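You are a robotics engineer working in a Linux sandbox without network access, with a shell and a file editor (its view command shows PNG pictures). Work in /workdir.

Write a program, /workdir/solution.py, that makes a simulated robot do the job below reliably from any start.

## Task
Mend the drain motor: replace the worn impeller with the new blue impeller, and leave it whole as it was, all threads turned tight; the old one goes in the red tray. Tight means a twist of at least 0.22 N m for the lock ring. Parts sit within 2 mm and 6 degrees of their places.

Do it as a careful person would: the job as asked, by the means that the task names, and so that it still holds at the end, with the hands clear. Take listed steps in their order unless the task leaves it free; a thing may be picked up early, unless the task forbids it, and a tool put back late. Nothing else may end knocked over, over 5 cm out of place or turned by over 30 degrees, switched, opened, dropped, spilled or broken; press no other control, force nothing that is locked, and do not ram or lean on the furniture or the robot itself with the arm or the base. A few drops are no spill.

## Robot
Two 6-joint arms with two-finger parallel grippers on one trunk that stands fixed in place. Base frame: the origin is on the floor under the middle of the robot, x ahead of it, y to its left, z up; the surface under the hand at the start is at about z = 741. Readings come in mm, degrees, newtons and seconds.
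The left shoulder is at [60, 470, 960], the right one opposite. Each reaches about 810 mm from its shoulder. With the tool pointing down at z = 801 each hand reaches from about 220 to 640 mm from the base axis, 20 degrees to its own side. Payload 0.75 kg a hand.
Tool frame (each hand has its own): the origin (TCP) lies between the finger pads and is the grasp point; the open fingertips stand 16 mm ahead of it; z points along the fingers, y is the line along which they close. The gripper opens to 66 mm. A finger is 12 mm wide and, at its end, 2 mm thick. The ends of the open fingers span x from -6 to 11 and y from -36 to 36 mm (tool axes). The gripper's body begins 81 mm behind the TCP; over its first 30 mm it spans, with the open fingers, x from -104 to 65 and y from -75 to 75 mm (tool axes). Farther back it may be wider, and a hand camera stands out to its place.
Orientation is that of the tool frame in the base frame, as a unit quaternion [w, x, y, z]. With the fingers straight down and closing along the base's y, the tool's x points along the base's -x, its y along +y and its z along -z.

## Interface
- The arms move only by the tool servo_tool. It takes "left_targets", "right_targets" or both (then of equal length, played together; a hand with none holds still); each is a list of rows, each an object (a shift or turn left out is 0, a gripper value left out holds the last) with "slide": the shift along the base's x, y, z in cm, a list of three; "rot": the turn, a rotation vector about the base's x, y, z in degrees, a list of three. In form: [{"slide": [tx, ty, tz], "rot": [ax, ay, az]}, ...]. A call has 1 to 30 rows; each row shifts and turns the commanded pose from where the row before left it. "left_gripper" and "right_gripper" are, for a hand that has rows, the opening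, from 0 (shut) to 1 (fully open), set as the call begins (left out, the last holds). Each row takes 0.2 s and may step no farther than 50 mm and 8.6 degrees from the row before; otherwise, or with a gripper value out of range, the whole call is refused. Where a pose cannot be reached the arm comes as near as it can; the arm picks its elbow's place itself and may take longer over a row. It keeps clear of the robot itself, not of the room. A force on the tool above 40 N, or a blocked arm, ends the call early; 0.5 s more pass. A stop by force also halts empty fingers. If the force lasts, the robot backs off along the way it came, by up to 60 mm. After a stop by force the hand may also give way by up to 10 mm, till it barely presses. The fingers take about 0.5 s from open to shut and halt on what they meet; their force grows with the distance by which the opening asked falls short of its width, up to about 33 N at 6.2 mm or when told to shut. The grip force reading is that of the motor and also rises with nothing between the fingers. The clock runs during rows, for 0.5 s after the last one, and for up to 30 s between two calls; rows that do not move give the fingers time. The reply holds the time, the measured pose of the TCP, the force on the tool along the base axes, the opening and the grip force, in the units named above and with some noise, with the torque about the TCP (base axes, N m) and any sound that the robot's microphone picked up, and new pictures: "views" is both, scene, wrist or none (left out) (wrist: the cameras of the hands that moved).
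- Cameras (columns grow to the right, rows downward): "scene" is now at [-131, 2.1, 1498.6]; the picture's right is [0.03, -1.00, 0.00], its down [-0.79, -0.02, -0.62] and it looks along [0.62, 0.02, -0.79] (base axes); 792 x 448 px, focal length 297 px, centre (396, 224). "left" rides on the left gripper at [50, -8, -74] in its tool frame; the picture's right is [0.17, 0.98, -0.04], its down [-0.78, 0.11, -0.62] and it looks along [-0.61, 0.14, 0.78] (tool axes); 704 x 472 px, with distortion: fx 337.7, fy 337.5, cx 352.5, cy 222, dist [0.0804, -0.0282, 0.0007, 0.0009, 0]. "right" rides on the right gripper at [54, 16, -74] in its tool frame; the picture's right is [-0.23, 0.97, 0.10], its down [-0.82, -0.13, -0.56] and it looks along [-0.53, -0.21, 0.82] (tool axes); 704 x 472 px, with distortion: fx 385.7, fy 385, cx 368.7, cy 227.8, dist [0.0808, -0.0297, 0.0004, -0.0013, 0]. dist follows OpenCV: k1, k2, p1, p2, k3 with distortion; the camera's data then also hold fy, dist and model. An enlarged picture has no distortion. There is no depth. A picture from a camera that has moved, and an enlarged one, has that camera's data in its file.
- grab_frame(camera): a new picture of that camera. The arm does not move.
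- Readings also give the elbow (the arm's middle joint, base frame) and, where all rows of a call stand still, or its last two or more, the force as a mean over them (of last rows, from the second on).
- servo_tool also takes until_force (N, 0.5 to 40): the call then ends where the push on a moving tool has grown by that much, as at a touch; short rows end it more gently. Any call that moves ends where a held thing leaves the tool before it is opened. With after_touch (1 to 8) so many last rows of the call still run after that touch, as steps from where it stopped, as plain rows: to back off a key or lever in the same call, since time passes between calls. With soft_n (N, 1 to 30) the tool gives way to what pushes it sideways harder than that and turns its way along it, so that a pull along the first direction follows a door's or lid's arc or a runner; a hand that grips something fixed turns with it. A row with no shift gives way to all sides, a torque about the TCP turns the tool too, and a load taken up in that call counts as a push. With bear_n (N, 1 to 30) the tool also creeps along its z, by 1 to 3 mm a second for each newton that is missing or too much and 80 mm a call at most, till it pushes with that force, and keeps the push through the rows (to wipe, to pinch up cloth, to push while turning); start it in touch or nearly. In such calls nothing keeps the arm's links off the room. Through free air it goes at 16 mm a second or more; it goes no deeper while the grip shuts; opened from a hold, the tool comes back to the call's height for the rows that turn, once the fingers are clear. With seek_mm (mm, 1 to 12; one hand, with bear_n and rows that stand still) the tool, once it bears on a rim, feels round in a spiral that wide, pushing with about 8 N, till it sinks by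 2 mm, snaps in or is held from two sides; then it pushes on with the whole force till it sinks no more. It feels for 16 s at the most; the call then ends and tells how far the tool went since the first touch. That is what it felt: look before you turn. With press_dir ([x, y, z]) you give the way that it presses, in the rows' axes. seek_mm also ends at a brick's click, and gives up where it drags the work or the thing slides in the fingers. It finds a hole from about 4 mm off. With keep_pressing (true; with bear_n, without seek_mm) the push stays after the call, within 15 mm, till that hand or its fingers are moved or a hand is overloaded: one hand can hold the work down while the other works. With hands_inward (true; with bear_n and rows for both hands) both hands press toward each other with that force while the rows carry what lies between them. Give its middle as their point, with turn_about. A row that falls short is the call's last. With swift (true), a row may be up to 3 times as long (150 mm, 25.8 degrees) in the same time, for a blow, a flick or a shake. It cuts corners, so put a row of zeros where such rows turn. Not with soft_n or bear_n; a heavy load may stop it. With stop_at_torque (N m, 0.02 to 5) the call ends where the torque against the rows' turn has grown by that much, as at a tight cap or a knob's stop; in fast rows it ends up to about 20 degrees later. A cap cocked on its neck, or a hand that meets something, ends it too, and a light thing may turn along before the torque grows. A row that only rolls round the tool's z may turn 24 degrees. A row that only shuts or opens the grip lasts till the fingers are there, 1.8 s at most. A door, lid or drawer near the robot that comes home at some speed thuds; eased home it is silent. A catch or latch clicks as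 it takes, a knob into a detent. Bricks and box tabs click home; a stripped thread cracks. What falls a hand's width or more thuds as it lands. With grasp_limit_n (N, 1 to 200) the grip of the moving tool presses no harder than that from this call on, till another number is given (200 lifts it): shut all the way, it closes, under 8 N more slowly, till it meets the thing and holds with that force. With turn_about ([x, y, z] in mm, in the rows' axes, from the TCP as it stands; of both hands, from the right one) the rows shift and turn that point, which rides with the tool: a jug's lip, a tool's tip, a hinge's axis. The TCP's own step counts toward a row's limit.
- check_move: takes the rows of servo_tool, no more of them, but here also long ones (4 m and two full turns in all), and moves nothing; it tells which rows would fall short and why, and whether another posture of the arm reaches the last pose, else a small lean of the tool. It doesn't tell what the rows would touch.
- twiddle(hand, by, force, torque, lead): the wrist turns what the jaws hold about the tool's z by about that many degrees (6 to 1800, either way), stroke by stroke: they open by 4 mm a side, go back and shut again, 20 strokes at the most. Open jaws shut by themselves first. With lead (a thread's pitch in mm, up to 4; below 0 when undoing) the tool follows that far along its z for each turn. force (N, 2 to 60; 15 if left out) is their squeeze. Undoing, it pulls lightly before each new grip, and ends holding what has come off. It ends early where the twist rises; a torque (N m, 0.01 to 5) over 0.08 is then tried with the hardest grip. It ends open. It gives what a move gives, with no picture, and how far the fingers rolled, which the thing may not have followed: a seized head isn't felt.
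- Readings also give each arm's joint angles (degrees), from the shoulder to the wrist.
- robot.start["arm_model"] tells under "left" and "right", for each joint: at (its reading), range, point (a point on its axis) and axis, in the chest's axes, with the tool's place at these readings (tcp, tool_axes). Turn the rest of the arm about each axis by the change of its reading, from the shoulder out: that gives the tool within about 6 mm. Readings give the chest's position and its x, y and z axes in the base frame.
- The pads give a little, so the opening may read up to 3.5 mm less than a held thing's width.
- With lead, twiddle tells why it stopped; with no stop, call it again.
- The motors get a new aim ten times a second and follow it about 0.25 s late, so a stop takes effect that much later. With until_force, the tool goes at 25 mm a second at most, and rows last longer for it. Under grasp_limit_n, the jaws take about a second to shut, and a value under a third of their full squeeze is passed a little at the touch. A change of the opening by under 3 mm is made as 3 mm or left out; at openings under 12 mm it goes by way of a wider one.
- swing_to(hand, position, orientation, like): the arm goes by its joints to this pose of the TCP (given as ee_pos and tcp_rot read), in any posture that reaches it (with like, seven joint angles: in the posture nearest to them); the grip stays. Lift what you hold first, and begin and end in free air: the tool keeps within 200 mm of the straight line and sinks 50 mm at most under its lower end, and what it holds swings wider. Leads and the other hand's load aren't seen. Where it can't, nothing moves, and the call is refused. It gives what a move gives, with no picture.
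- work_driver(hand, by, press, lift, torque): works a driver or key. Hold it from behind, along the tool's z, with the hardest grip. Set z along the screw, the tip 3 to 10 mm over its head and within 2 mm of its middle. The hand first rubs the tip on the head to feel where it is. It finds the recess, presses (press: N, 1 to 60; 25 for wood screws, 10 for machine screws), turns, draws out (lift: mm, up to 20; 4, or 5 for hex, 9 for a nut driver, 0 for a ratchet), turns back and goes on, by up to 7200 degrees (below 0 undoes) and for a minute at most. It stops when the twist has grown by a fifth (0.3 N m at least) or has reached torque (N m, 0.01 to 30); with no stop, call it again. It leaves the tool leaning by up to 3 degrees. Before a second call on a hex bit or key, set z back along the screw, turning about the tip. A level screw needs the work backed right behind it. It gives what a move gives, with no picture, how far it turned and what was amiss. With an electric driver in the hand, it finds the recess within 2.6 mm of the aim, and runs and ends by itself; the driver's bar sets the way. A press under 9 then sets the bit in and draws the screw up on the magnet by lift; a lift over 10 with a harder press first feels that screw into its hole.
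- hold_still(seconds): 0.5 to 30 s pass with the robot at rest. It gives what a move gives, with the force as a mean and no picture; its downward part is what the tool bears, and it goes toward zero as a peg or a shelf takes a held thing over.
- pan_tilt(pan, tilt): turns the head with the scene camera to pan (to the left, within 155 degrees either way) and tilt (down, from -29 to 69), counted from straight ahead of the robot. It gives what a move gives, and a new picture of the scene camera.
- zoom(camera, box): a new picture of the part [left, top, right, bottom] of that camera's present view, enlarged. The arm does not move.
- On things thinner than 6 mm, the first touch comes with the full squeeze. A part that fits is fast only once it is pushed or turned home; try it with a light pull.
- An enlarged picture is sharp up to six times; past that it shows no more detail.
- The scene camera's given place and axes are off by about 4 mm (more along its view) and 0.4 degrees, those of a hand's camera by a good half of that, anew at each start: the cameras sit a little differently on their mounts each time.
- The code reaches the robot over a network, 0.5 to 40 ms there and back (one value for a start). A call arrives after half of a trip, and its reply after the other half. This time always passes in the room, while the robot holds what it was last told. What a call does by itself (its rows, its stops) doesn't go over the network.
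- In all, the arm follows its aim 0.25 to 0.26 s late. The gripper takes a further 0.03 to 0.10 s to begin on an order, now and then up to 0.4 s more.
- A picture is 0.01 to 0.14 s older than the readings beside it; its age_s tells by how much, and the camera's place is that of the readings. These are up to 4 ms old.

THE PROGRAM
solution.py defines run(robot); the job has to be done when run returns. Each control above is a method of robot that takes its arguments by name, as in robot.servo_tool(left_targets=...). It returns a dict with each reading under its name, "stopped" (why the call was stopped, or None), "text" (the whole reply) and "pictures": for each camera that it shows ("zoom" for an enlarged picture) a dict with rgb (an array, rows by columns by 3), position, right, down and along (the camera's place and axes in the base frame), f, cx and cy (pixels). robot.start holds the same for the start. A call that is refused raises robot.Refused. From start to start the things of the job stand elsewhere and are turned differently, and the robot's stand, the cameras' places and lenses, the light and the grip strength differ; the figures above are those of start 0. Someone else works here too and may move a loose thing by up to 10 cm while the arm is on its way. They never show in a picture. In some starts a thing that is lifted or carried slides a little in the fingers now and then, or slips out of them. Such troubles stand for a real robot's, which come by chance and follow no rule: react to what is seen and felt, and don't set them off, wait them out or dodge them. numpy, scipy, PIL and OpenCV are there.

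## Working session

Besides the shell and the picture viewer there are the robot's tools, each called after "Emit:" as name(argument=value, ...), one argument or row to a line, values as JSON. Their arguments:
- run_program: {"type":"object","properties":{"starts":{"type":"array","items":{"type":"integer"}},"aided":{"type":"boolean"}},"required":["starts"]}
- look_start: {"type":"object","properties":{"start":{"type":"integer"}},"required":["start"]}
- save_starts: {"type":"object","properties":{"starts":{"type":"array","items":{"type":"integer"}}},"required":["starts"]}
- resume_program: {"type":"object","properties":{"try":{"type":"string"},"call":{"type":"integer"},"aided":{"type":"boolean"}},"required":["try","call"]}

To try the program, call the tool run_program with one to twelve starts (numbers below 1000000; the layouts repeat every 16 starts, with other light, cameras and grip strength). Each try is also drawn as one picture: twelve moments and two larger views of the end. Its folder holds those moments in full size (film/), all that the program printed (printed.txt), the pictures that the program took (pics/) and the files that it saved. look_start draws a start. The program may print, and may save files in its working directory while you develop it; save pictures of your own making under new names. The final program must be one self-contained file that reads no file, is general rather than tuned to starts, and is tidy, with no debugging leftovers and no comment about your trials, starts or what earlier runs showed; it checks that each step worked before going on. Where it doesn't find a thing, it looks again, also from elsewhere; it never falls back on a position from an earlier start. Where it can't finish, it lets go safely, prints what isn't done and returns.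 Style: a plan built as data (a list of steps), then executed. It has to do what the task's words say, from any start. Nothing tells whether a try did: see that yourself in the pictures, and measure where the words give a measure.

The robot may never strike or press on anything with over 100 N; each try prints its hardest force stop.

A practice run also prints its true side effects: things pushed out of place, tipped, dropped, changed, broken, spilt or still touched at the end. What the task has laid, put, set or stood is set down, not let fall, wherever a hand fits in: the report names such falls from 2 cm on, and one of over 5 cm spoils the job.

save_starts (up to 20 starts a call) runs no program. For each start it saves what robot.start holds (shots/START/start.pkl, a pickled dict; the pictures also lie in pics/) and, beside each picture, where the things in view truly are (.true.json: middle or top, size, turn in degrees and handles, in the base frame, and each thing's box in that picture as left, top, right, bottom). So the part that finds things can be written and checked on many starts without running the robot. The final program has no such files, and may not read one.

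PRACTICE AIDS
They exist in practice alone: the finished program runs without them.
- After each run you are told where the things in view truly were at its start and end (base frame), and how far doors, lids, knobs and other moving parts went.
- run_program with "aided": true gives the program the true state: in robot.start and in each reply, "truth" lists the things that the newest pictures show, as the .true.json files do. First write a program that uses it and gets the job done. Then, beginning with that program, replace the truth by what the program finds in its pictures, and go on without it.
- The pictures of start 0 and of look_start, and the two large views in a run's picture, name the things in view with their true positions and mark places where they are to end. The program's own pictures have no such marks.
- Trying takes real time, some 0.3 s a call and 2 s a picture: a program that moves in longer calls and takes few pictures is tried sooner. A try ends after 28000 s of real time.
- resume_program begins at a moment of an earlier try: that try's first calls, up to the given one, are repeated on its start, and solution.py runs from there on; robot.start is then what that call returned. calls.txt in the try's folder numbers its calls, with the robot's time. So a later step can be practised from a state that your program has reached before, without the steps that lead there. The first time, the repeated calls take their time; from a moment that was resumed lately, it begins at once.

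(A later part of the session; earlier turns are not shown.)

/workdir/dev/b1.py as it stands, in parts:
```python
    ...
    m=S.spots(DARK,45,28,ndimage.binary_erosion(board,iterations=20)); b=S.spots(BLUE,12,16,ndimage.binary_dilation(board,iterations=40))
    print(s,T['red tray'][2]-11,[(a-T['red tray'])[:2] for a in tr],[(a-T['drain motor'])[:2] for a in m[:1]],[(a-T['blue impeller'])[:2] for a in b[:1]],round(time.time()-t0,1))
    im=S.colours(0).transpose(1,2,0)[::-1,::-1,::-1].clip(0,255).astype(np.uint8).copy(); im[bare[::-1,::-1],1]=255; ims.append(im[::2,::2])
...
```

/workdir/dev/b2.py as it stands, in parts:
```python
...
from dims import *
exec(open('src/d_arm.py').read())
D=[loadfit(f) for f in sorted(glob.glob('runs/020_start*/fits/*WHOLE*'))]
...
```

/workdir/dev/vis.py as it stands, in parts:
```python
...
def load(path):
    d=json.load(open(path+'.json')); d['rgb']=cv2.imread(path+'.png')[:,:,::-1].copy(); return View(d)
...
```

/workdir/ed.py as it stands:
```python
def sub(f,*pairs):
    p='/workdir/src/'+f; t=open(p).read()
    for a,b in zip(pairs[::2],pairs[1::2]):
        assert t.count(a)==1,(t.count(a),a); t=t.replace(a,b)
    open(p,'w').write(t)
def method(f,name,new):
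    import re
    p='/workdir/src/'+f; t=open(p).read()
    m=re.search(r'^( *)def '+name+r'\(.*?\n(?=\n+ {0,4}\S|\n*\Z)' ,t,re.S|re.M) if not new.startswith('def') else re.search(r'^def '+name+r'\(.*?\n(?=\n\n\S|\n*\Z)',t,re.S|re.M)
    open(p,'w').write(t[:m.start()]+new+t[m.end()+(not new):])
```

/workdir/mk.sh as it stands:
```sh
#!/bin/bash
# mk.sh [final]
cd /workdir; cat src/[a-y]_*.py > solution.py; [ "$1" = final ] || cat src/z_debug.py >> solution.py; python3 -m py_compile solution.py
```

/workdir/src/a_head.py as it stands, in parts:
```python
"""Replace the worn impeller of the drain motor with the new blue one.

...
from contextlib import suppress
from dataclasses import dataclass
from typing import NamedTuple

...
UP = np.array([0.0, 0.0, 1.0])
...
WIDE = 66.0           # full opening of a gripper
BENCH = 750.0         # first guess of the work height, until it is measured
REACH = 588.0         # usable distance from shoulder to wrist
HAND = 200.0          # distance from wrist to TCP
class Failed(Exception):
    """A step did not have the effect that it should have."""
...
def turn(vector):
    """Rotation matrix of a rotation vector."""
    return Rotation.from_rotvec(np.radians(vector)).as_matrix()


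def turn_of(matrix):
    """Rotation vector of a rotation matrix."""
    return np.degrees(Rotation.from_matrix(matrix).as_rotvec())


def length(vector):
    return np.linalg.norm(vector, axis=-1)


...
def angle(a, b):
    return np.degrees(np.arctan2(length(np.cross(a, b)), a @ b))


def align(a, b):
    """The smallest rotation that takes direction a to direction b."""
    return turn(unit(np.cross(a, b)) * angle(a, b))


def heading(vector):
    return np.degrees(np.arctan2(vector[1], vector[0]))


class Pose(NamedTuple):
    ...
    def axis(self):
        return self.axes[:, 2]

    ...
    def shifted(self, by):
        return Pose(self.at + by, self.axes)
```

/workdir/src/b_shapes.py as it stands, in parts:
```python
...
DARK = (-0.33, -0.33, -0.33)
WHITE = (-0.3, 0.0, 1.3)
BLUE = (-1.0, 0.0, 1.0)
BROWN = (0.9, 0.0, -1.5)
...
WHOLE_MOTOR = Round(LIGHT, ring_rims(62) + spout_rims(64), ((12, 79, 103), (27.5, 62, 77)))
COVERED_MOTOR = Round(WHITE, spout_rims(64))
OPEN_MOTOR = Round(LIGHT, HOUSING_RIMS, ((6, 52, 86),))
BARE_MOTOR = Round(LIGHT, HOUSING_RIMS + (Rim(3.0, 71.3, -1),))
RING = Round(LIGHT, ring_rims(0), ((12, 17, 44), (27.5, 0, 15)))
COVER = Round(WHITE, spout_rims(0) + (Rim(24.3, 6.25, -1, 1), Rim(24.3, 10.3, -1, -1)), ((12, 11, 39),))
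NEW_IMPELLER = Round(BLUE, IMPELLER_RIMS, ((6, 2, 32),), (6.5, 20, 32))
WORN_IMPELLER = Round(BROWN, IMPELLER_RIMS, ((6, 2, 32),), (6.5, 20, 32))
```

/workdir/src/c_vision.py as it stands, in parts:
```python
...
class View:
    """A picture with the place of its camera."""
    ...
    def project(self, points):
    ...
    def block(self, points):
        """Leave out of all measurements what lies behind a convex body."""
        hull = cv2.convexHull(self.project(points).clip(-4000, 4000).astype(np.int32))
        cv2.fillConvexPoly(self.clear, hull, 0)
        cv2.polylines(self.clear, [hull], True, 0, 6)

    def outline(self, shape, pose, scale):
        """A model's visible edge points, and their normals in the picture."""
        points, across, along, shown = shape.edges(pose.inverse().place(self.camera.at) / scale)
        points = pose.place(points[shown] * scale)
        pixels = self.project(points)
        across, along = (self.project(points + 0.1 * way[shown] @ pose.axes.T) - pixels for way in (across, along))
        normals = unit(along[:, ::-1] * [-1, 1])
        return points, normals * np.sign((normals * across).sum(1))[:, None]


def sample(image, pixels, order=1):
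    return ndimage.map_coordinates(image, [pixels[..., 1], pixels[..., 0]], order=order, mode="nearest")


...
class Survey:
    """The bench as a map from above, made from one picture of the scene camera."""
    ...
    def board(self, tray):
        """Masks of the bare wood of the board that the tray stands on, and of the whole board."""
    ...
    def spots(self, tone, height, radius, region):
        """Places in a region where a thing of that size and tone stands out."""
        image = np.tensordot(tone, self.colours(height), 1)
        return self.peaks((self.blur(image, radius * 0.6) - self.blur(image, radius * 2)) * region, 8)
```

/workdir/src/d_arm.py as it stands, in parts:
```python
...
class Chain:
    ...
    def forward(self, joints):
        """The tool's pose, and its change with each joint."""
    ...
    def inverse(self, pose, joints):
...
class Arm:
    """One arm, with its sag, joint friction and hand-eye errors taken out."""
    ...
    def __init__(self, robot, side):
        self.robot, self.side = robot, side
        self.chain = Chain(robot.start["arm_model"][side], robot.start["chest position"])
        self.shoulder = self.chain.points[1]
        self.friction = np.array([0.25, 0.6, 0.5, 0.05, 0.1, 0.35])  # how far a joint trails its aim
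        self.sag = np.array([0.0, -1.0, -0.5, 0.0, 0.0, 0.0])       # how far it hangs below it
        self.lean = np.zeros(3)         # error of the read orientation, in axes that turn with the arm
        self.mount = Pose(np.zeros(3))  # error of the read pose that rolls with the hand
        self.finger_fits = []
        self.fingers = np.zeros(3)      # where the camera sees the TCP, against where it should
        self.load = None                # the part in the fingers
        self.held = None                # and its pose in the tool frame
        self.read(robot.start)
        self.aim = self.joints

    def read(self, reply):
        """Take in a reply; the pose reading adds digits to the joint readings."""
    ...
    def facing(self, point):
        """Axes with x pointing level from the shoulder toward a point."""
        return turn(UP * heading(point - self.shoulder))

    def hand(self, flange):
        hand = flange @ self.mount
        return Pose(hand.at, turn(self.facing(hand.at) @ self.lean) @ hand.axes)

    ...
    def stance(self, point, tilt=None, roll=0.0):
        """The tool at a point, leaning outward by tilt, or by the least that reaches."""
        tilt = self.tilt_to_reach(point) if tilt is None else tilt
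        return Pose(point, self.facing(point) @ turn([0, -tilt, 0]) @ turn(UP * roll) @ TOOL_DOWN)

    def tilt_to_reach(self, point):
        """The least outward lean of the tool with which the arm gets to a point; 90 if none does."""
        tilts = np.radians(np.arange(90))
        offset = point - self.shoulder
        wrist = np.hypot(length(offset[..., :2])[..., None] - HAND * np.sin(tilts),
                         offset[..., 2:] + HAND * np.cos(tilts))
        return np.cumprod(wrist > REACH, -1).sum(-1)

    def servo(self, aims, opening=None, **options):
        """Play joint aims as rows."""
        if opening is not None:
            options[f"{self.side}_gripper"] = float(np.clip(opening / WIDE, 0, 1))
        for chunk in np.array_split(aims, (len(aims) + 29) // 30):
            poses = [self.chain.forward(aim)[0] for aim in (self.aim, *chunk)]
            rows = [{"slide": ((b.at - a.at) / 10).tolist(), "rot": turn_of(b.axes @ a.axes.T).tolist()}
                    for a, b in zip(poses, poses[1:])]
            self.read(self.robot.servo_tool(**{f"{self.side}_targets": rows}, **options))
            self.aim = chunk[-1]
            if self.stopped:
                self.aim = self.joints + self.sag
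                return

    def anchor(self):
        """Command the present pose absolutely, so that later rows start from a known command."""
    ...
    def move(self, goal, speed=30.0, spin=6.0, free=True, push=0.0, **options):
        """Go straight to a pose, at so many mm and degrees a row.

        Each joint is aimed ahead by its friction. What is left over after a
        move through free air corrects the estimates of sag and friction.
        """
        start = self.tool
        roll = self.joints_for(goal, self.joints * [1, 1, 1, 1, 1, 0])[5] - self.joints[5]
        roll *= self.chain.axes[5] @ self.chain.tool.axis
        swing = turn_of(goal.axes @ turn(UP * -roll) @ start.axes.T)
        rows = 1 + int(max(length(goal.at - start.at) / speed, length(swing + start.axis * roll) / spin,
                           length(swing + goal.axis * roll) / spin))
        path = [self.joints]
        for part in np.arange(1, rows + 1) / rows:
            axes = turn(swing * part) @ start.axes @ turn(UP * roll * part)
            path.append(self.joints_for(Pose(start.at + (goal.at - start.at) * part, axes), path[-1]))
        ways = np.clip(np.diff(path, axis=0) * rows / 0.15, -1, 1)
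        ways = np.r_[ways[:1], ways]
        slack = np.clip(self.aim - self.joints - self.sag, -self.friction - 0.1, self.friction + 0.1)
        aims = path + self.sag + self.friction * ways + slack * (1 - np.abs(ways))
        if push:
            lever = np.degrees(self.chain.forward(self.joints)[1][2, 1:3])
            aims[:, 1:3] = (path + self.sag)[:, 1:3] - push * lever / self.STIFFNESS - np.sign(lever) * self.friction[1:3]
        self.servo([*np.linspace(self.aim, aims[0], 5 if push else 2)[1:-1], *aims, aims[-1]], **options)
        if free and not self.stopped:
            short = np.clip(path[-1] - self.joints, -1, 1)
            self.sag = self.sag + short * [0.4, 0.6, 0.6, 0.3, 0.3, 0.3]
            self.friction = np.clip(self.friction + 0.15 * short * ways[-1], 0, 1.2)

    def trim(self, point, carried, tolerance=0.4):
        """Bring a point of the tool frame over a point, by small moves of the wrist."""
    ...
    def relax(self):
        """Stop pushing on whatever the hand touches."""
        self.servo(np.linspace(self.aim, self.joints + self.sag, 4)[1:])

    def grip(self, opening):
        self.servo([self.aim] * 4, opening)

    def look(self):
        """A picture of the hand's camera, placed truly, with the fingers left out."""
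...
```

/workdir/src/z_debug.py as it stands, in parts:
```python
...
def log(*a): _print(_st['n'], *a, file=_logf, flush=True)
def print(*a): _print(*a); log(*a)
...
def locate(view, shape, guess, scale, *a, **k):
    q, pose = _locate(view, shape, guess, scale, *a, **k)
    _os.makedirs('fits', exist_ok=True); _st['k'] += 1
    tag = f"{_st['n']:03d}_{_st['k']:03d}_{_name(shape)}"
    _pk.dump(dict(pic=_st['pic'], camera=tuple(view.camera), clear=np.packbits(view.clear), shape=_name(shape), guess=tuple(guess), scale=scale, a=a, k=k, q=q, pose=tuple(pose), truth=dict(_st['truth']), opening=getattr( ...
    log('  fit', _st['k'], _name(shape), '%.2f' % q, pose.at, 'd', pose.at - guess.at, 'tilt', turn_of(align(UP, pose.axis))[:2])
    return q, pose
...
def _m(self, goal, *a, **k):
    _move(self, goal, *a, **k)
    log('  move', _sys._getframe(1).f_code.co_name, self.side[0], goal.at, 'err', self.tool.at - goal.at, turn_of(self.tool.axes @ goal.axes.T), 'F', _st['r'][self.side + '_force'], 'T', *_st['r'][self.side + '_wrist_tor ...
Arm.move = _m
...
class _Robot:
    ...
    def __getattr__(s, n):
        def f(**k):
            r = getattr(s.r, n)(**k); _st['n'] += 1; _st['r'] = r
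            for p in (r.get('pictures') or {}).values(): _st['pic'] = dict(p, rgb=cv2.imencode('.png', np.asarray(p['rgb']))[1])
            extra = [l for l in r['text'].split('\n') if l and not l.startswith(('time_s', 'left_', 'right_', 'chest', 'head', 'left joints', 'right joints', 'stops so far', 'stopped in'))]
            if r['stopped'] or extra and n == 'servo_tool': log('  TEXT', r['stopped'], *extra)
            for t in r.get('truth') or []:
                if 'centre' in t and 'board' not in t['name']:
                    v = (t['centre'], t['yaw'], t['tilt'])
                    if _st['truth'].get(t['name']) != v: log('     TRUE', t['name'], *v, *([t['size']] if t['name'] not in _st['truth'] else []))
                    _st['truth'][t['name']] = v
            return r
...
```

```bash
cd /workdir && python3 - <<'EOF'
from ed import *
method('d_arm.py','trim','''    def trim(self, point, carried, tolerance):
        """Bring a point of the tool frame over a point, by kicks that free the wrist from its friction."""
        for attempt in range(10):
            error = (point - self.tool.place(carried))[:2]
            if length(error) < tolerance:
                return
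            step, slope = np.zeros(6), self.chain.forward(self.joints)[1][:2, 3:5] * (1 + carried[2] / HAND)
            step[3:5] = np.linalg.lstsq(slope, error, rcond=None)[0].clip(-2, 2)
            aim = self.joints + self.sag + step
            kick = np.sign(step) * (np.abs(step) > 0.07) * 0.06 * (3 + attempt)
            self.servo([aim + kick, aim])
''')
sub('d_arm.py',"""                self.aim = self.joints + self.sag
                return
""","""                self.aim = self.joints
                raise Failed(f"the {self.side} arm {self.stopped}")
""","if free and not self.stopped:","if free:","        start = self.tool\n        roll =","        start, goal = self.tool, self.reachable(goal)\n        roll =",
"    def servo(self",'''    def reachable(self, tool):
        """A pose, leant outward as far as the arm needs to get there."""
        leant = turn(np.outer(np.arange(60), -self.facing(tool.at)[:, 1])) @ tool.axes
        return Pose(tool.at, leant[length(tool.at - HAND * leant[:, :, 2] - self.shoulder).clip(REACH).argmin()])

    def servo(self''',"short * [0.4, 0.6, 0.6, 0.3, 0.3, 0.3]","short * [0.3, 0.5, 0.4, 0.15, 0.15, 0.2]")
EOF
cat > src/e_job.py <<'EOF'
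# ----------------------------------------------------------------- the job

PAD = np.array([2.0, 0.0, 8.0])  # the middle of the finger pads in the tool frame
SEEN = 0.35                      # the share of a model's edges that must agree
RING_DOWN = 62.0                 # height of the lock ring when it is screwed down
PITCH = 2.0                      # of its thread
TIGHT = 0.45                     # N m as read: the twist asked for, the wrist's friction and a margin
ATTEMPTS = 5


@dataclass(eq=False)
class Part:
    """A part of the pump, with nominal sizes."""
    name: str
    shape: Round
    tone: tuple         # how it stands out against the board
    under: Round        # the motor as it looks without this part
    radius: float
    hold: float         # height above its underside at which it is gripped
    width: float        # its width there
    clear: float        # height of its underside above the board where it clears the motor,
    entry: float        # where it starts to engage,
    seat: float         # and where it comes to rest
    peek: tuple         # how far out and up to hold it, for the camera to see the motor past it
    fitted: bool = True
    pose: Pose = None


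class Job:
    def __init__(self, robot):
        self.robot = robot
        self.arms = [Arm(robot, side) for side in ("left", "right")]
        self.arm = None     # the arm that works on the motor
        self.level, self.scale = BENCH, 1.0
        self.map = self.bare = self.board = self.tray = self.motor = self.motor_home = None
        self.gazes = cycle([(0, 52), (12, 58), (-12, 46)])
        self.ring = Part("lock ring", RING, DARK, COVERED_MOTOR, radius=29.2, hold=11.5, width=56.2,
                         clear=106, entry=74.5, seat=67.5, peek=(-12, 8))
        self.cover = Part("pump cover", COVER, WHITE, OPEN_MOTOR, radius=24.3, hold=31, width=22.6,
                          clear=86, entry=70.5, seat=64, peek=(25, 30))
        self.worn = Part("worn impeller", WORN_IMPELLER, BROWN, BARE_MOTOR, radius=18.5, hold=26, width=12,
                         clear=72, entry=71.5, seat=52, peek=(22, 10))
        self.new = replace(self.worn, name="blue impeller", shape=NEW_IMPELLER, tone=BLUE, fitted=False)
        self.parts = self.ring, self.cover, self.worn, self.new

    # Moving about

    def over_motor(self, height):
        return self.motor + UP * height * self.scale

    def rise(self, arm, height):
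        if arm.tool.at[2] < height - 5:
            arm.move(arm.tool.shifted(UP * (height - arm.tool.at[2])), speed=15)

    def travel(self, arm, goal, **options):
        """Go up, across and down to a pose, with the other arm out of the way."""
        self.stand_aside(self.arms[arm is self.arms[0]])
        way = np.linspace(arm.tool.at, goal.at, 30)[:, :2]
        if length(way[-1] - way[0]) > 45:
            past_motor = length(way - self.motor[:2]).min() < 110
            top = max(goal.at[2], self.level + (150 * self.scale if past_motor else 105))
            self.rise(arm, top)
            arm.anchor()
            arm.move(goal.shifted(UP * (top - goal.at[2])))
        self.rise(arm, goal.at[2])
        arm.move(goal, speed=15, **options)

    def stand_aside(self, arm):
        aside = np.array([330, 0.94 * arm.shoulder[1], BENCH + 250])
        if length(aside - arm.tool.at) > 30:
            self.rise(arm, self.level + 150)
            arm.anchor()
            arm.move(arm.stance(aside), speed=40)

    # Looking

    def survey(self):
        """Map the bench with the scene camera, each time from another side."""
        for arm in self.arms:
            self.stand_aside(arm)
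        for pan, tilt in islice(self.gazes, 3):
            scene = View(self.robot.pan_tilt(pan=pan, tilt=tilt)["pictures"]["scene"])
            corners = scene.project([[x, y, self.level] for x in Survey.AREA[0] for y in Survey.AREA[1]])
            corners = corners.clip(0, scene.clear.shape[::-1])
            box = np.r_[corners.min(0), corners.max(0)].astype(int).tolist()
            self.map = Survey(View(self.robot.zoom(camera="scene", box=box)["pictures"]["zoom"]), self.level)
            trays = self.map.trays()
            if trays:
                self.tray = trays[0]
                self.bare, self.board = self.map.board(self.tray)
                return
        raise Failed("the red tray is not in sight")

    def see(self, view, shape, guess, name, least=SEEN, **search):
        agreement, pose = locate(view, shape, guess, self.scale, **search)
        if agreement < least:
            raise Failed(f"the {name} is not seen where it should be")
        return pose

    def see_motor(self, view, shape, within=10):
        seen = self.see(view, shape, Pose(self.motor), "motor", within=within, height=0.5, tilt=0.1)
        self.motor = np.r_[seen.at[:2], self.level]

    def see_held(self, arm):
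        """Measure how the load sits in the fingers; give the picture with the load left out."""
        part = arm.load
        if not self.holds(arm, part):
            raise Failed(f"the {part.name} is not in the fingers")
        view = arm.look()
        part.pose = arm.tool @ arm.held
        if part is not self.worn:
            part.pose = self.see(view, part.shape, part.pose, part.name, height=3)
            arm.held = arm.tool.inverse() @ part.pose
        if part is not self.ring:
            view.block(view.outline(part.shape, part.pose, self.scale)[0])
        log('  held', arm.held.at, turn_of(align(-UP, arm.held.axis)))
        return view

    def holds(self, arm, part):
        return abs(arm.width - part.width * self.scale) < 4

    def motor_places(self):
        return self.map.spots(DARK, 45, 28, ndimage.binary_erosion(self.board, iterations=15))

    def refind_motor(self):
        """Look for the motor where it was, then wherever the map shows something like it."""
        arm, last = self.arm, self.motor
        for self.motor in [last] + self.motor_places():
            self.travel(arm, arm.stance(self.over_motor(150)), opening=WIDE)
            view = arm.look()
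            for shape in (COVERED_MOTOR, OPEN_MOTOR):
                with suppress(Failed):
                    return self.see_motor(view, shape, within=35)
        self.motor = last

    def places_of(self, part):
        """Where to look for a loose part: where it was, where a new map shows its like, and on the motor."""
        if part.pose:
            yield part.pose.at
        self.survey()
        region = ndimage.binary_dilation(self.board, iterations=40) & (length(self.map.grid - self.motor) > 55)
        yield from self.map.spots(part.tone, 12, 0.9 * part.radius, region)
        yield self.over_motor(part.entry)

    def find(self, part):
        """Measure a loose part, and give the arm that is then open above it."""
        for place in self.places_of(part):
            arm = min(self.arms, key=lambda arm: arm.tilt_to_reach(place + UP * 105) - 5 * (arm is self.arm))
            self.travel(arm, arm.stance(place + UP * 90), opening=WIDE)
            with suppress(Failed):
                part.pose = self.see(arm.look(), part.shape, Pose(place), part.name, within=35, leans=(25,))
                self.travel(arm, self.grasp_pose(arm, part).shifted(UP * 27))
                part.pose = self.see(arm.look(), part.shape, part.pose, part.name, within=8)
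                return arm
        raise Failed(f"the {part.name} is nowhere to be seen")

    def free_spot(self, radius, cost):
        """The cheapest place on the bare board with that much room."""
        room = ndimage.distance_transform_edt(np.pad(self.bare, 1))[1:-1, 1:-1] * Survey.CELL
        for part in self.parts:
            if part.pose and not part.fitted:
                room = np.minimum(room, length((self.map.grid - part.pose.at)[..., :2]) - part.radius - 15)
        room = np.minimum(room, length(self.map.grid - self.motor) - 80)
        places, room = self.map.grid[room > 25], room[room > 25]
        if not len(places):
            raise Failed("there is no room on the board")
        return places[np.argmin(cost(places) + 10 * np.maximum(radius - room, 0))]

    def spot_for(self, arm):
        """A place near the motor that this arm reaches, and the working arm from straight above."""
        return self.free_spot(55, lambda places: length(places - self.motor)
                              + 3 * np.abs(length((places - self.arm.shoulder)[:, :2]) - 440).clip(90)
                              + 6 * arm.tilt_to_reach(places + UP * 105))

    # Handling

    def grasp_pose(self, arm, part, roll=0.0):
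        point = part.pose.place(UP * part.hold * self.scale)
        if part.shape.flats:
            roll += (heading(part.pose.axes[:, 0]) - heading(point - arm.shoulder) - roll) % 30 - 15
        tool = arm.stance(point, arm.tilt_to_reach(np.r_[point[:2], self.level + 105]), roll)
        if angle(part.pose.axis, UP) > 10:
            closing = tool.axes[:, 1]
            square = closing - part.pose.axis * (closing @ part.pose.axis)
            tool = Pose(point, align(closing, square) @ tool.axes)
        return tool @ Pose(-PAD)

    def carry_pose(self, point):
        """The working arm's pose that holds its load upright at a point."""
        tool = self.arm.stance(point, 0)
        axes = align((tool @ self.arm.held).axis, UP) @ tool.axes
        return Pose(point - axes @ self.arm.held.at, axes)

    def close_on(self, arm, part, roll=0.0):
        goal = self.grasp_pose(arm, part, roll)
        for height, tolerance in ((20, 1.2), (0, 0.7)):
            arm.move(goal.shifted(UP * height), speed=6, opening=part.width + 16)
            arm.trim(goal.place(PAD), PAD, tolerance)
        arm.grip(0)
        if not self.holds(arm, part):
            raise Failed(f"the fingers missed the {part.name}")
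        arm.load, arm.held = part, arm.tool.inverse() @ part.pose

    def let_go(self, arm):
        part, arm.load = arm.load, None
        part.pose = arm.tool @ arm.held
        arm.relax()
        arm.grip(part.width + 16)
        arm.move(arm.tool.shifted(UP * 32), speed=8)

    def lower(self, arm, depth, lag):
        """Go down in small steps till the hand lags behind, as its load bears on something."""
        start = arm.tool
        for down in np.arange(3, depth + lag + 3, 3):
            arm.move(start.shifted(-UP * down), free=False)
            if arm.tool.at[2] - start.at[2] + down > lag or start.at[2] - arm.tool.at[2] > depth:
                return

    def pick(self, part):
        """Take a part that lies loose; give the arm that holds it."""
        arm = self.find(part)
        self.close_on(arm, part)
        arm.move(arm.tool.shifted(UP * 20), speed=5)
        self.see_held(arm)
        return arm

    def hover(self, arm, spot):
        """Hold the load a little above a spot, as nearly upright as the arm can."""
        upright = np.degrees(np.arctan2(-arm.held.axis[0], -arm.held.axis[2]))
        tool = arm.reachable(arm.stance(spot + UP * 80, np.clip(upright, -35, 40)))
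        placed = tool @ arm.held
        self.travel(arm, tool.shifted(spot - placed.at + UP * (28 + arm.load.radius * length(placed.axis[:2]))))

    def set_down(self, arm):
        arm.move(arm.tool.shifted(UP * -16), speed=6)
        self.lower(arm, 30, lag=3.5)
        self.let_go(arm)

    def put_aside(self, arm):
        self.hover(arm, self.spot_for(arm))
        self.set_down(arm)

    def fetch(self, part):
        """Get a part into the working arm's fingers, straight, by way of the board where need be."""
        for _ in range(4):
            arm = self.pick(part)
            if arm is self.arm and angle(arm.held.axis, -UP) < 6:
                return
            self.put_aside(arm)
        raise Failed(f"the {part.name} does not sit straight in the fingers")

    # The lock ring

    def see_ring(self, roll=0.0):
        """Measure the ring on the motor; give how far it stands above its place."""
        arm, ring = self.arm, self.ring
        ring.pose = Pose(np.r_[self.motor[:2], ring.pose.at[2]], turn(UP * heading(ring.pose.axes[:, 0])))
        self.travel(arm, self.grasp_pose(arm, ring, roll).shifted(UP * 32), opening=WIDE)
        view = arm.look()
        self.see_motor(view, COVERED_MOTOR)
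        guess = Pose(np.r_[self.motor[:2], ring.pose.at[2]], ring.pose.axes)
        ring.pose = self.see(view, RING, guess, ring.name, least=0.25, within=2, tilt=0.5)
        log('  RING height', round((ring.pose.at[2] - self.level) / self.scale, 1))
        return (ring.pose.at[2] - self.level) / self.scale - RING_DOWN

    def grip_ring(self, roll=0.0):
        height = self.see_ring(roll)
        self.close_on(self.arm, self.ring, roll)
        return height

    def turn_ring(self, start, by, push):
        """Turn the gripped ring along its thread; the push keeps the motor from turning along."""
        pivot = Pose(start.place(PAD))
        screw = Pose(UP * by / 360 * PITCH * self.scale, turn(UP * by))
        self.arm.move(pivot @ screw @ pivot.inverse() @ start, free=False, push=push)

    def unscrew(self):
        """Undo the ring stroke by stroke, till it follows a light pull."""
        arm = self.arm
        for _ in range(8):
            height = self.grip_ring(-135)
            self.turn_ring(arm.tool, 270, push=12 if height < 1 else 6)
            if height > 3.3:
                rest = arm.tool
                arm.move(rest.shifted(UP * 11), speed=3, free=False)
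                if arm.tool.at[2] - rest.at[2] > 4.5:
                    return
                arm.move(rest, speed=3, free=False)
            self.let_go(arm)
        raise Failed("the lock ring does not come off")

    def slide_motor(self, to):
        """Shift the whole motor by its ring, with most of its weight taken off the board."""
        arm = self.arm
        self.grip_ring()
        start, shift = arm.tool, to - self.motor
        for offset in (UP * 10, shift + UP * 10, shift):
            arm.move(start.shifted(offset), speed=4, free=False)
        self.motor = self.motor + (arm.tool.at - start.at) * [1, 1, 0]
        self.let_go(arm)

    def calibrate(self):
        """Measure the whole motor, and the working arm's errors with it, from several sides."""
        arm, sightings, pose, self.scale = self.arm, [], Pose(self.motor), 1.0
        for height, out, roll, within in ((165, 0, 0, 40), (135, 0, 0, 12), (135, -25, 0, 8), (170, 10, 0, 8),
                                          (135, 0, 110, 10), (135, 0, -110, 10)):
            point = pose.place(UP * 95) + arm.facing(pose.at) @ [out, 0, height - 95]
            self.travel(arm, arm.stance(point, roll=roll), opening=WIDE)
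            view = arm.look()
            pose = self.see(view, WHOLE_MOTOR, pose, "motor", within=within)
            sightings.append((arm.flange, arm.hand(arm.flange).inverse() @ view.camera,
                              view.camera.inverse() @ pose @ Pose(UP * 95)))
        middle, self.scale = arm.calibrate(sightings)
        self.motor = middle - UP * 95 * self.scale
        self.level = self.motor[2]
        self.ring.pose = Pose(self.over_motor(RING_DOWN), pose.axes)
        log('CAL', self.motor, round(self.scale, 4), 'lean', arm.lean, 'mount', arm.mount.at + arm.fingers, 'worst', np.abs(arm.misfit).max().round(1))

    def take_off(self, arm, part):
        """Lift a part clear of the motor."""
        if part is self.ring:
            self.unscrew()
        else:
            self.travel(arm, arm.stance(self.over_motor(part.seat + part.hold + 38)), opening=WIDE)
            self.see_motor(arm.look(), COVERED_MOTOR if part is self.cover else OPEN_MOTOR, within=15)
            part.pose = Pose(self.over_motor(part.seat))
            self.close_on(arm, part)
        arm.move(arm.tool.shifted(self.over_motor(part.clear + 12) - arm.tool.place(arm.held.at)), speed=5)
        self.see_held(arm)
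        part.fitted = False
        return arm

    def engage(self, part):
        """Hold a part over the motor and lower it, again and again till it enters."""
        arm = self.arm
        for offsets in (((0, 0), (0, 0), (0, 0)), ((0, 0), (0.9, 0), (-0.9, 0)), ((0, 0), (0, 0.9), (0, -0.9))):
            facing, (out, up) = arm.facing(self.motor), part.peek
            self.travel(arm, self.carry_pose(self.over_motor(part.clear) + facing @ [out, 0, up]))
            self.see_motor(self.see_held(arm), part.under)
            arm.move(self.carry_pose(self.over_motor(part.clear + 8)), speed=8)
            for offset in offsets:
                mouth = self.over_motor(part.entry) + facing @ [*offset, 0]
                arm.move(self.carry_pose(mouth + UP * 5), speed=6)
                arm.trim(mouth, arm.held.at, 0.4)
                self.lower(arm, (arm.tool.place(arm.held.at) - mouth)[2] + 5, lag=5)
                log('  PECK', offset, (arm.tool.place(arm.held.at) - self.over_motor(part.entry)) @ facing)
                if (arm.tool.place(arm.held.at) - mouth)[2] < -3:
                    return
        raise Failed(f"the {part.name} does not go on")

    # The steps of the plan

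    def find_motor(self):
        self.survey()
        for self.motor in self.motor_places():
            self.arm = min(self.arms, key=lambda arm: length(self.motor - arm.shoulder) - 30 * (arm.side == "left"))
            with suppress(Failed):
                return self.calibrate()
        raise Failed("the motor is nowhere to be seen")

    def draw_in(self):
        """Bring the motor nearer if the hand cannot stand upright over it."""
        beyond = length((self.motor - self.arm.shoulder)[:2]) - 550
        if beyond > 10:
            self.motor_home = self.motor if self.motor_home is None else self.motor_home
            self.slide_motor(self.motor - self.arm.facing(self.motor)[:, 0] * beyond)
            self.calibrate()
        self.survey()

    def set_aside(self, part):
        self.put_aside(self.take_off(self.arm, part) if part.fitted else self.pick(part))

    def discard(self, part):
        places = np.array([self.motor, self.tray]) + UP * 105
        arm = min(self.arms, key=lambda arm: arm.tilt_to_reach(places).max() - 12 * (arm is self.arm))
        arm = self.take_off(arm, part) if part.fitted else self.pick(part)
        around = turn(np.outer(np.arange(0, 360, 10), UP))[:, 0] * 30
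        for _ in range(3):
            self.hover(arm, self.tray + UP * 4)
            if self.see_held(arm).red_share(self.tray + UP * 4 + around) > 0.8:
                self.set_down(arm)
                if arm.look().red_share(part.pose.at + around / 3) > 0.5:
                    raise Failed(f"the {part.name} is not seen in the tray")
                return
            self.survey()
        raise Failed("the red tray is not under the hand")

    def fit(self, part):
        arm = self.arm
        self.fetch(part)
        self.engage(part)
        arm.move(self.carry_pose(self.over_motor(part.seat)), speed=2, free=False)
        arm.move(arm.tool, free=False, push=10)
        log('  HOME', (arm.tool.place(arm.held.at) - self.over_motor(part.seat)) @ arm.facing(self.motor))
        self.let_go(arm)
        arm.grip(WIDE)
        view = arm.look()
        self.see_motor(view, OPEN_MOTOR if part is self.new else COVERED_MOTOR)
        part.pose = self.see(view, part.shape, Pose(self.over_motor(part.seat)), part.name, least=0.2, within=0.3)
        log('  SEATED', part.pose.at - self.over_motor(part.seat), angle(part.pose.axis, UP).round(1))
        part.fitted = True

    def tighten(self):
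        arm = self.arm
        for _ in range(8):
            height = self.grip_ring(135)
            start, turned = arm.tool, 0
            while turned < 270 and arm.twist < TIGHT:
                turned += 6 if arm.twist < TIGHT / 2 else 2
                self.turn_ring(start, -turned, push=5 if height > 4.5 else 12)
            twist = arm.twist
            log('  TWIST', turned, twist)
            self.let_go(arm)
            if twist >= TIGHT:
                if self.see_ring() < 1.5:
                    return
                self.unscrew()
                self.lower(arm, 15, lag=3)
                self.let_go(arm)
        raise Failed("the lock ring does not run down tight")

    def clear_up(self):
        if self.motor_home is not None:
            self.slide_motor(self.motor_home)
        for arm in self.arms:
            self.stand_aside(arm)

    def regroup(self):
        """Get back to empty hands and a fresh view, after a step has gone wrong."""
        for arm in self.arms:
            if arm.load and arm.load.fitted:
                self.let_go(arm)
            elif not (arm.load and self.holds(arm, arm.load)):
                if arm.load:
                    arm.load.pose = arm.load = None
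                arm.relax()
                arm.grip(arm.width + 25)
        self.survey()
        for arm in self.arms:
            if arm.load:
                self.put_aside(arm)
        if self.ring.pose or not self.ring.fitted:
            self.refind_motor()


class Step(NamedTuple):
    words: str
    action: Callable
    arguments: tuple = ()


def plan(job):
    return [
        Step("find the motor", job.find_motor),
        Step("have the motor within reach", job.draw_in),
        Step("unscrew the lock ring and set it aside", job.set_aside, (job.ring,)),
        Step("lift off the pump cover and set it aside", job.set_aside, (job.cover,)),
        Step("lay the worn impeller in the red tray", job.discard, (job.worn,)),
        Step("push the blue impeller onto the shaft", job.fit, (job.new,)),
        Step("put the pump cover back", job.fit, (job.cover,)),
        Step("put the lock ring back", job.fit, (job.ring,)),
        Step("turn the lock ring tight", job.tighten),
        Step("leave the motor in its place, with the hands clear", job.clear_up),
    ]


def carry_out(job, step):
    """Try a step till it has worked; tell whether it has."""
    troubles = Failed, job.robot.Refused
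    for _ in range(ATTEMPTS):
        try:
            log('STEP', step.words)
            step.action(*step.arguments)
            return True
        except troubles as trouble:
            print(f"Trouble in '{step.words}': {trouble}")
        for _ in range(ATTEMPTS):
            with suppress(*troubles):
                job.regroup()
                break
    return False


def run(robot):
    job = Job(robot)
    steps = plan(job)
    while steps and carry_out(job, steps[0]):
        steps.pop(0)
    for arm in job.arms:
        with suppress(Failed, robot.Refused):
            job.stand_aside(arm)
    print("Not done: " + "; ".join(step.words for step in steps) if steps else "The drain motor is mended.")
EOF
python3 - <<'EOF'
from ed import *
sub('a_head.py',"from dataclasses import dataclass\nfrom typing import NamedTuple","from dataclasses import dataclass, replace\nfrom itertools import cycle, islice\nfrom typing import Callable, NamedTuple")
sub('c_vision.py',"    def outline(self",'''    def red_share(self, points):
        """The share of the visible points at which the picture is red."""
        pixels = self.project(points)
        red, green, blue = (sample(self.rgb[..., k], pixels) for k in range(3))
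        clear = sample(self.clear, pixels, 0) > 0
        log('  RED', clear.sum(), np.percentile(np.r_[(red * blue / green ** 2)[clear], 1], [10, 50, 90]), np.percentile(np.r_[(red / green)[clear], 1], [10, 50, 90]))
        return np.sum(clear & (red * blue > 1.4 * green ** 2)) / max(clear.sum(), 1)

    def outline(self''')
sub('z_debug.py',"    log('  move',","    if _sys._getframe(2).f_code.co_name != 'tighten': log('  move',")
EOF
./mk.sh
```

```text
(no output)
```

Emit:
run_program(
  starts=[1,2,3,4,8,12],
  aided=true,
)

```text
start 1: the program ran to its end; ended at 571 s after 364 calls; force stops 0; side effects: none; picture: runs/031_start1/film.png
truly, at the start (base frame, mm): drain motor middle [389.0, 30.0, 798.0], turned -96.0 degrees; blue impeller middle [538.0, -71.0, 780.0], turned -11.0 degrees; pump cover middle [389.0, 30.0, 845.0], turned -96.0 degrees; lock ring middle [389.0, 30.0, 831.0], turned -96.0 degrees; worn impeller middle [389.0, 30.0, 829.0], turned -96.0 degrees; scrap top [378.0, -160.0, 768.0], turned -104.0 degrees; red tray middle [378.0, -160.0, 775.0], turned -104.0 degrees; drain motor parts board middle [440.0, 49.0, 763.0], turned -106.0 degrees; drain motor leaflet middle [744.0, 40.0, 886.0], turned -100.0 degrees
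truly, at the end (base frame, mm): drain motor middle [379.0, 33.0, 798.0], turned -91.0 degrees; blue impeller middle [379.0, 33.0, 829.0], turned 15.0 degrees; pump cover middle [379.0, 32.0, 845.0], turned -97.0 degrees; lock ring middle [435.0, 162.0, 772.0], turned 35.0 degrees; worn impeller middle [379.0, -150.0, 784.0], turned -109.0 degrees; scrap top [378.0, -159.0, 768.0], turned -104.0 degrees; drain motor parts board middle [440.0, 49.0, 763.0], turned -106.0 degrees; drain motor leaflet middle [744.0, 40.0, 886.0], turned -100.0 degrees; red tray middle [378.0, -159.0, 775.0], turned -104.0 degrees; brown carton left bottom flap middle [407.0, 174.0, 337.0], turned to 0.0 degrees (shut 90.0, open 0.0)
truly, parts that move: brown carton left bottom flap turns from 90 (shut) to 0 (open) degrees: 0 at the start, 0 to 0 on the way, 0 at the end
Trouble in 'lay the worn impeller in the red tray': the motor is not seen where it should be
Trouble in 'push the blue impeller onto the shaft': the red tray is not in sight
^^^^^^^^^^^^^^^^^^^^^^^^^^^^^^^^^^^^^^^^^^^^^^^^^
  File "solution.py", line 1104, in _m
    _move(self, goal, *a, **k)
    ~~~~~^^^^^^^^^^^^^^^^^^^^^
  File "solution.py", line 531, in move
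    self.servo([*np.linspace(self.aim, aims[0], 5 if push else 2)[1:-1], *aims, aims[-1]], **options)
    ~~~~~~~~~~^^^^^^^^^^^^^^^^^^^^^^^^^^^^^^^^^^^^^^^^^^^^^^^^^^^^^^^^^^^^^^^^^^^^^^^^^^^^^^^^^^^^^^^
  File "solution.py", line 1137, in _s
    j = self.joints; p = self.tool.at; _servo(self, aims, *a, **k)
                                       ~~~~~~^^^^^^^^^^^^^^^^^^^^^
  File "solution.py", line 493, in servo
    self.read(self.robot.servo_tool(**{f"{self.side}_targets": rows}, **options))
              ~~~~~~~~~~~~~~~~~~~~~^^^^^^^^^^^^^^^^^^^^^^^^^^^^^^^^^^^^^^^^^^^^^
  File "solution.py", line 1121, in f
    v = (t['centre'], t['yaw'], t['tilt'])
                      ~^^^^^^^
KeyError: 'yaw'

start 2: the program ran to its end; ended at 1079 s after 690 calls; force stops 0; side effects: none; picture: runs/031_start2/film.png
truly, at the start (base frame, mm): drain motor middle [365.0, 91.0, 785.0], turned -54.0 degrees; blue impeller middle [516.0, 51.0, 767.0], turned 129.0 degrees; pump cover middle [365.0, 91.0, 832.0], turned -54.0 degrees; lock ring middle [365.0, 91.0, 818.0], turned -54.0 degrees; worn impeller middle [365.0, 91.0, 817.0], turned -54.0 degrees; scrap top [405.0, -123.0, 754.0], turned 114.0 degrees; red tray middle [405.0, -123.0, 761.0], turned 114.0 degrees; drain motor parts board middle [389.0, 92.0, 750.0], turned -83.0 degrees; drain motor leaflet middle [708.0, 47.0, 873.0], turned -84.0 degrees
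truly, at the end (base frame, mm): drain motor middle [359.0, 89.0, 785.0], turned -52.0 degrees; blue impeller middle [359.0, 90.0, 817.0], turned 118.0 degrees; pump cover middle [359.0, 90.0, 832.0], turned -55.0 degrees; lock ring middle [359.0, 89.0, 818.0], turned -107.0 degrees; worn impeller middle [407.0, -116.0, 771.0], turned -72.0 degrees; scrap top [405.0, -123.0, 754.0], turned 114.0 degrees; red tray middle [405.0, -123.0, 761.0], turned 114.0 degrees; drain motor parts board middle [389.0, 92.0, 750.0], turned -83.0 degrees
Trouble in 'put the lock ring back': the motor is not seen where it should be
Trouble in 'put the lock ring back': the motor is not seen where it should be
Trouble in 'put the lock ring back': the motor is not seen where it should be
Trouble in 'put the lock ring back': the motor is not seen where it should be
The drain motor is mended.

start 3: the program ran to its end; ended at 561 s after 455 calls; force stops 0; side effects: none; picture: runs/031_start3/film.png
truly, at the start (base frame, mm): drain motor middle [429.0, 96.0, 786.0], turned -88.0 degrees; blue impeller middle [542.0, -87.0, 764.0], turned -101.0 degrees; pump cover middle [429.0, 96.0, 834.0], turned -88.0 degrees; lock ring middle [429.0, 96.0, 820.0], turned -88.0 degrees; scrap top [346.0, -164.0, 756.0], turned 89.0 degrees; red tray middle [346.0, -164.0, 763.0], turned 89.0 degrees; drain motor parts board middle [386.0, 29.0, 751.0], turned -91.0 degrees; drain motor leaflet middle [692.0, 108.0, 874.0], turned -87.0 degrees
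truly, at the end (base frame, mm): drain motor middle [424.0, 101.0, 786.0], turned -90.0 degrees; blue impeller middle [542.0, -87.0, 764.0], turned -101.0 degrees; pump cover middle [318.0, 22.0, 772.0], turned -103.0 degrees; lock ring middle [355.0, 216.0, 760.0], turned 63.0 degrees; worn impeller middle [349.0, -168.0, 772.0], turned -90.0 degrees; scrap top [346.0, -164.0, 756.0], turned 89.0 degrees; red tray middle [346.0, -164.0, 763.0], turned 89.0 degrees
Trouble in 'push the blue impeller onto the shaft': the red tray is not in sight
Trouble in 'push the blue impeller onto the shaft': the red tray is not in sight
Trouble in 'push the blue impeller onto the shaft': the red tray is not in sight
Trouble in 'push the blue impeller onto the shaft': the red tray is not in sight
Trouble in 'push the blue impeller onto the shaft': the red tray is not in sight
Not done: push the blue impeller onto the shaft; put the pump cover back; put the lock ring back; turn the lock ring tight; leave the motor in its place, with the hands clear

start 4: the program ran to its end; ended at 547 s after 451 calls; force stops 0; side effects: none; picture: runs/031_start4/film.png
truly, at the start (base frame, mm): drain motor middle [397.0, 197.0, 799.0], turned -76.0 degrees; blue impeller middle [576.0, -1.0, 781.0], turned 150.0 degrees; pump cover middle [397.0, 197.0, 845.0], turned -76.0 degrees; lock ring middle [397.0, 197.0, 831.0], turned -76.0 degrees; worn impeller middle [397.0, 197.0, 830.0], turned -76.0 degrees; scrap top [433.0, -13.0, 769.0], turned -174.0 degrees; red tray middle [433.0, -13.0, 776.0], turned -174.0 degrees; drain motor parts board middle [444.0, 189.0, 765.0], turned -86.0 degrees; drain motor leaflet middle [742.0, 106.0, 887.0], turned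 -95.0 degrees
truly, at the end (base frame, mm): drain motor middle [394.0, 200.0, 799.0], turned -76.0 degrees; blue impeller middle [576.0, -1.0, 781.0], turned 150.0 degrees; pump cover middle [361.0, 68.0, 785.0], turned -90.0 degrees; lock ring middle [421.0, 335.0, 773.0], turned 173.0 degrees; worn impeller middle [427.0, -23.0, 785.0], turned -87.0 degrees; scrap top [433.0, -13.0, 769.0], turned -174.0 degrees; drain motor parts board middle [444.0, 189.0, 765.0], turned -86.0 degrees
Trouble in 'push the blue impeller onto the shaft': the red tray is not in sight
Trouble in 'push the blue impeller onto the shaft': the red tray is not in sight
Trouble in 'push the blue impeller onto the shaft': the red tray is not in sight
Trouble in 'push the blue impeller onto the shaft': the red tray is not in sight
Trouble in 'push the blue impeller onto the shaft': the red tray is not in sight
Not done: push the blue impeller onto the shaft; put the pump cover back; put the lock ring back; turn the lock ring tight; leave the motor in its place, with the hands clear

start 8: the program ran to its end; ended at 554 s after 454 calls; force stops 0; side effects: none; picture: runs/031_start8/film.png
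truly, at the start (base frame, mm): drain motor middle [398.0, 170.0, 787.0], turned -47.0 degrees; blue impeller middle [538.0, -63.0, 765.0], turned -11.0 degrees; pump cover middle [398.0, 170.0, 832.0], turned -47.0 degrees; lock ring middle [398.0, 170.0, 819.0], turned -47.0 degrees; worn impeller middle [398.0, 170.0, 817.0], turned -47.0 degrees; scrap top [362.0, -70.0, 757.0], turned -178.0 degrees; red tray middle [362.0, -70.0, 764.0], turned -178.0 degrees; drain motor parts board middle [400.0, 90.0, 753.0], turned -96.0 degrees; drain motor leaflet middle [721.0, 5.0, 876.0], turned -97.0 degrees
truly, at the end (base frame, mm): drain motor middle [391.0, 172.0, 787.0], turned -46.0 degrees; blue impeller middle [538.0, -63.0, 765.0], turned -11.0 degrees; pump cover middle [340.0, 45.0, 773.0], turned -57.0 degrees; lock ring middle [400.0, 304.0, 761.0], turned 108.0 degrees; worn impeller middle [359.0, -65.0, 773.0], turned -77.0 degrees; scrap top [362.0, -70.0, 757.0], turned -178.0 degrees; drain motor parts board middle [400.0, 90.0, 753.0], turned -96.0 degrees; red tray middle [362.0, -70.0, 764.0], turned -178.0 degrees
Trouble in 'push the blue impeller onto the shaft': the red tray is not in sight
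Trouble in 'push the blue impeller onto the shaft': the red tray is not in sight
Trouble in 'push the blue impeller onto the shaft': the red tray is not in sight
Trouble in 'push the blue impeller onto the shaft': the red tray is not in sight
Trouble in 'push the blue impeller onto the shaft': the red tray is not in sight
Not done: push the blue impeller onto the shaft; put the pump cover back; put the lock ring back; turn the lock ring tight; leave the motor in its place, with the hands clear

start 12: the program ran to its end; ended at 626 s after 487 calls; force stops 0; side effects: none; picture: runs/031_start12/film.png
truly, at the start (base frame, mm): drain motor middle [425.0, 3.0, 783.0], turned -89.0 degrees; blue impeller middle [471.0, -171.0, 765.0], turned 171.0 degrees; pump cover middle [425.0, 3.0, 830.0], turned -89.0 degrees; lock ring middle [425.0, 3.0, 816.0], turned -89.0 degrees; scrap top [370.0, -128.0, 753.0], turned -32.0 degrees; drain motor parts board middle [384.0, 4.0, 748.0], turned -92.0 degrees; red tray middle [370.0, -128.0, 760.0], turned -32.0 degrees
truly, at the end (base frame, mm): drain motor middle [397.0, 35.0, 783.0], turned -88.0 degrees; blue impeller middle [471.0, -170.0, 765.0], turned 171.0 degrees; pump cover middle [296.0, 124.0, 769.0], turned -94.0 degrees; lock ring middle [386.0, 172.0, 757.0], turned 62.0 degrees; worn impeller middle [371.0, -125.0, 769.0], turned -98.0 degrees; scrap top [370.0, -128.0, 753.0], turned -32.0 degrees; red tray middle [370.0, -128.0, 760.0], turned -32.0 degrees
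Trouble in 'push the blue impeller onto the shaft': the red tray is not in sight
Trouble in 'push the blue impeller onto the shaft': the red tray is not in sight
Trouble in 'push the blue impeller onto the shaft': the red tray is not in sight
Trouble in 'push the blue impeller onto the shaft': the red tray is not in sight
Trouble in 'push the blue impeller onto the shaft': the red tray is not in sight
Not done: push the blue impeller onto the shaft; put the pump cover back; put the lock ring back; turn the lock ring tight; leave the motor in its place, with the hands clear
```

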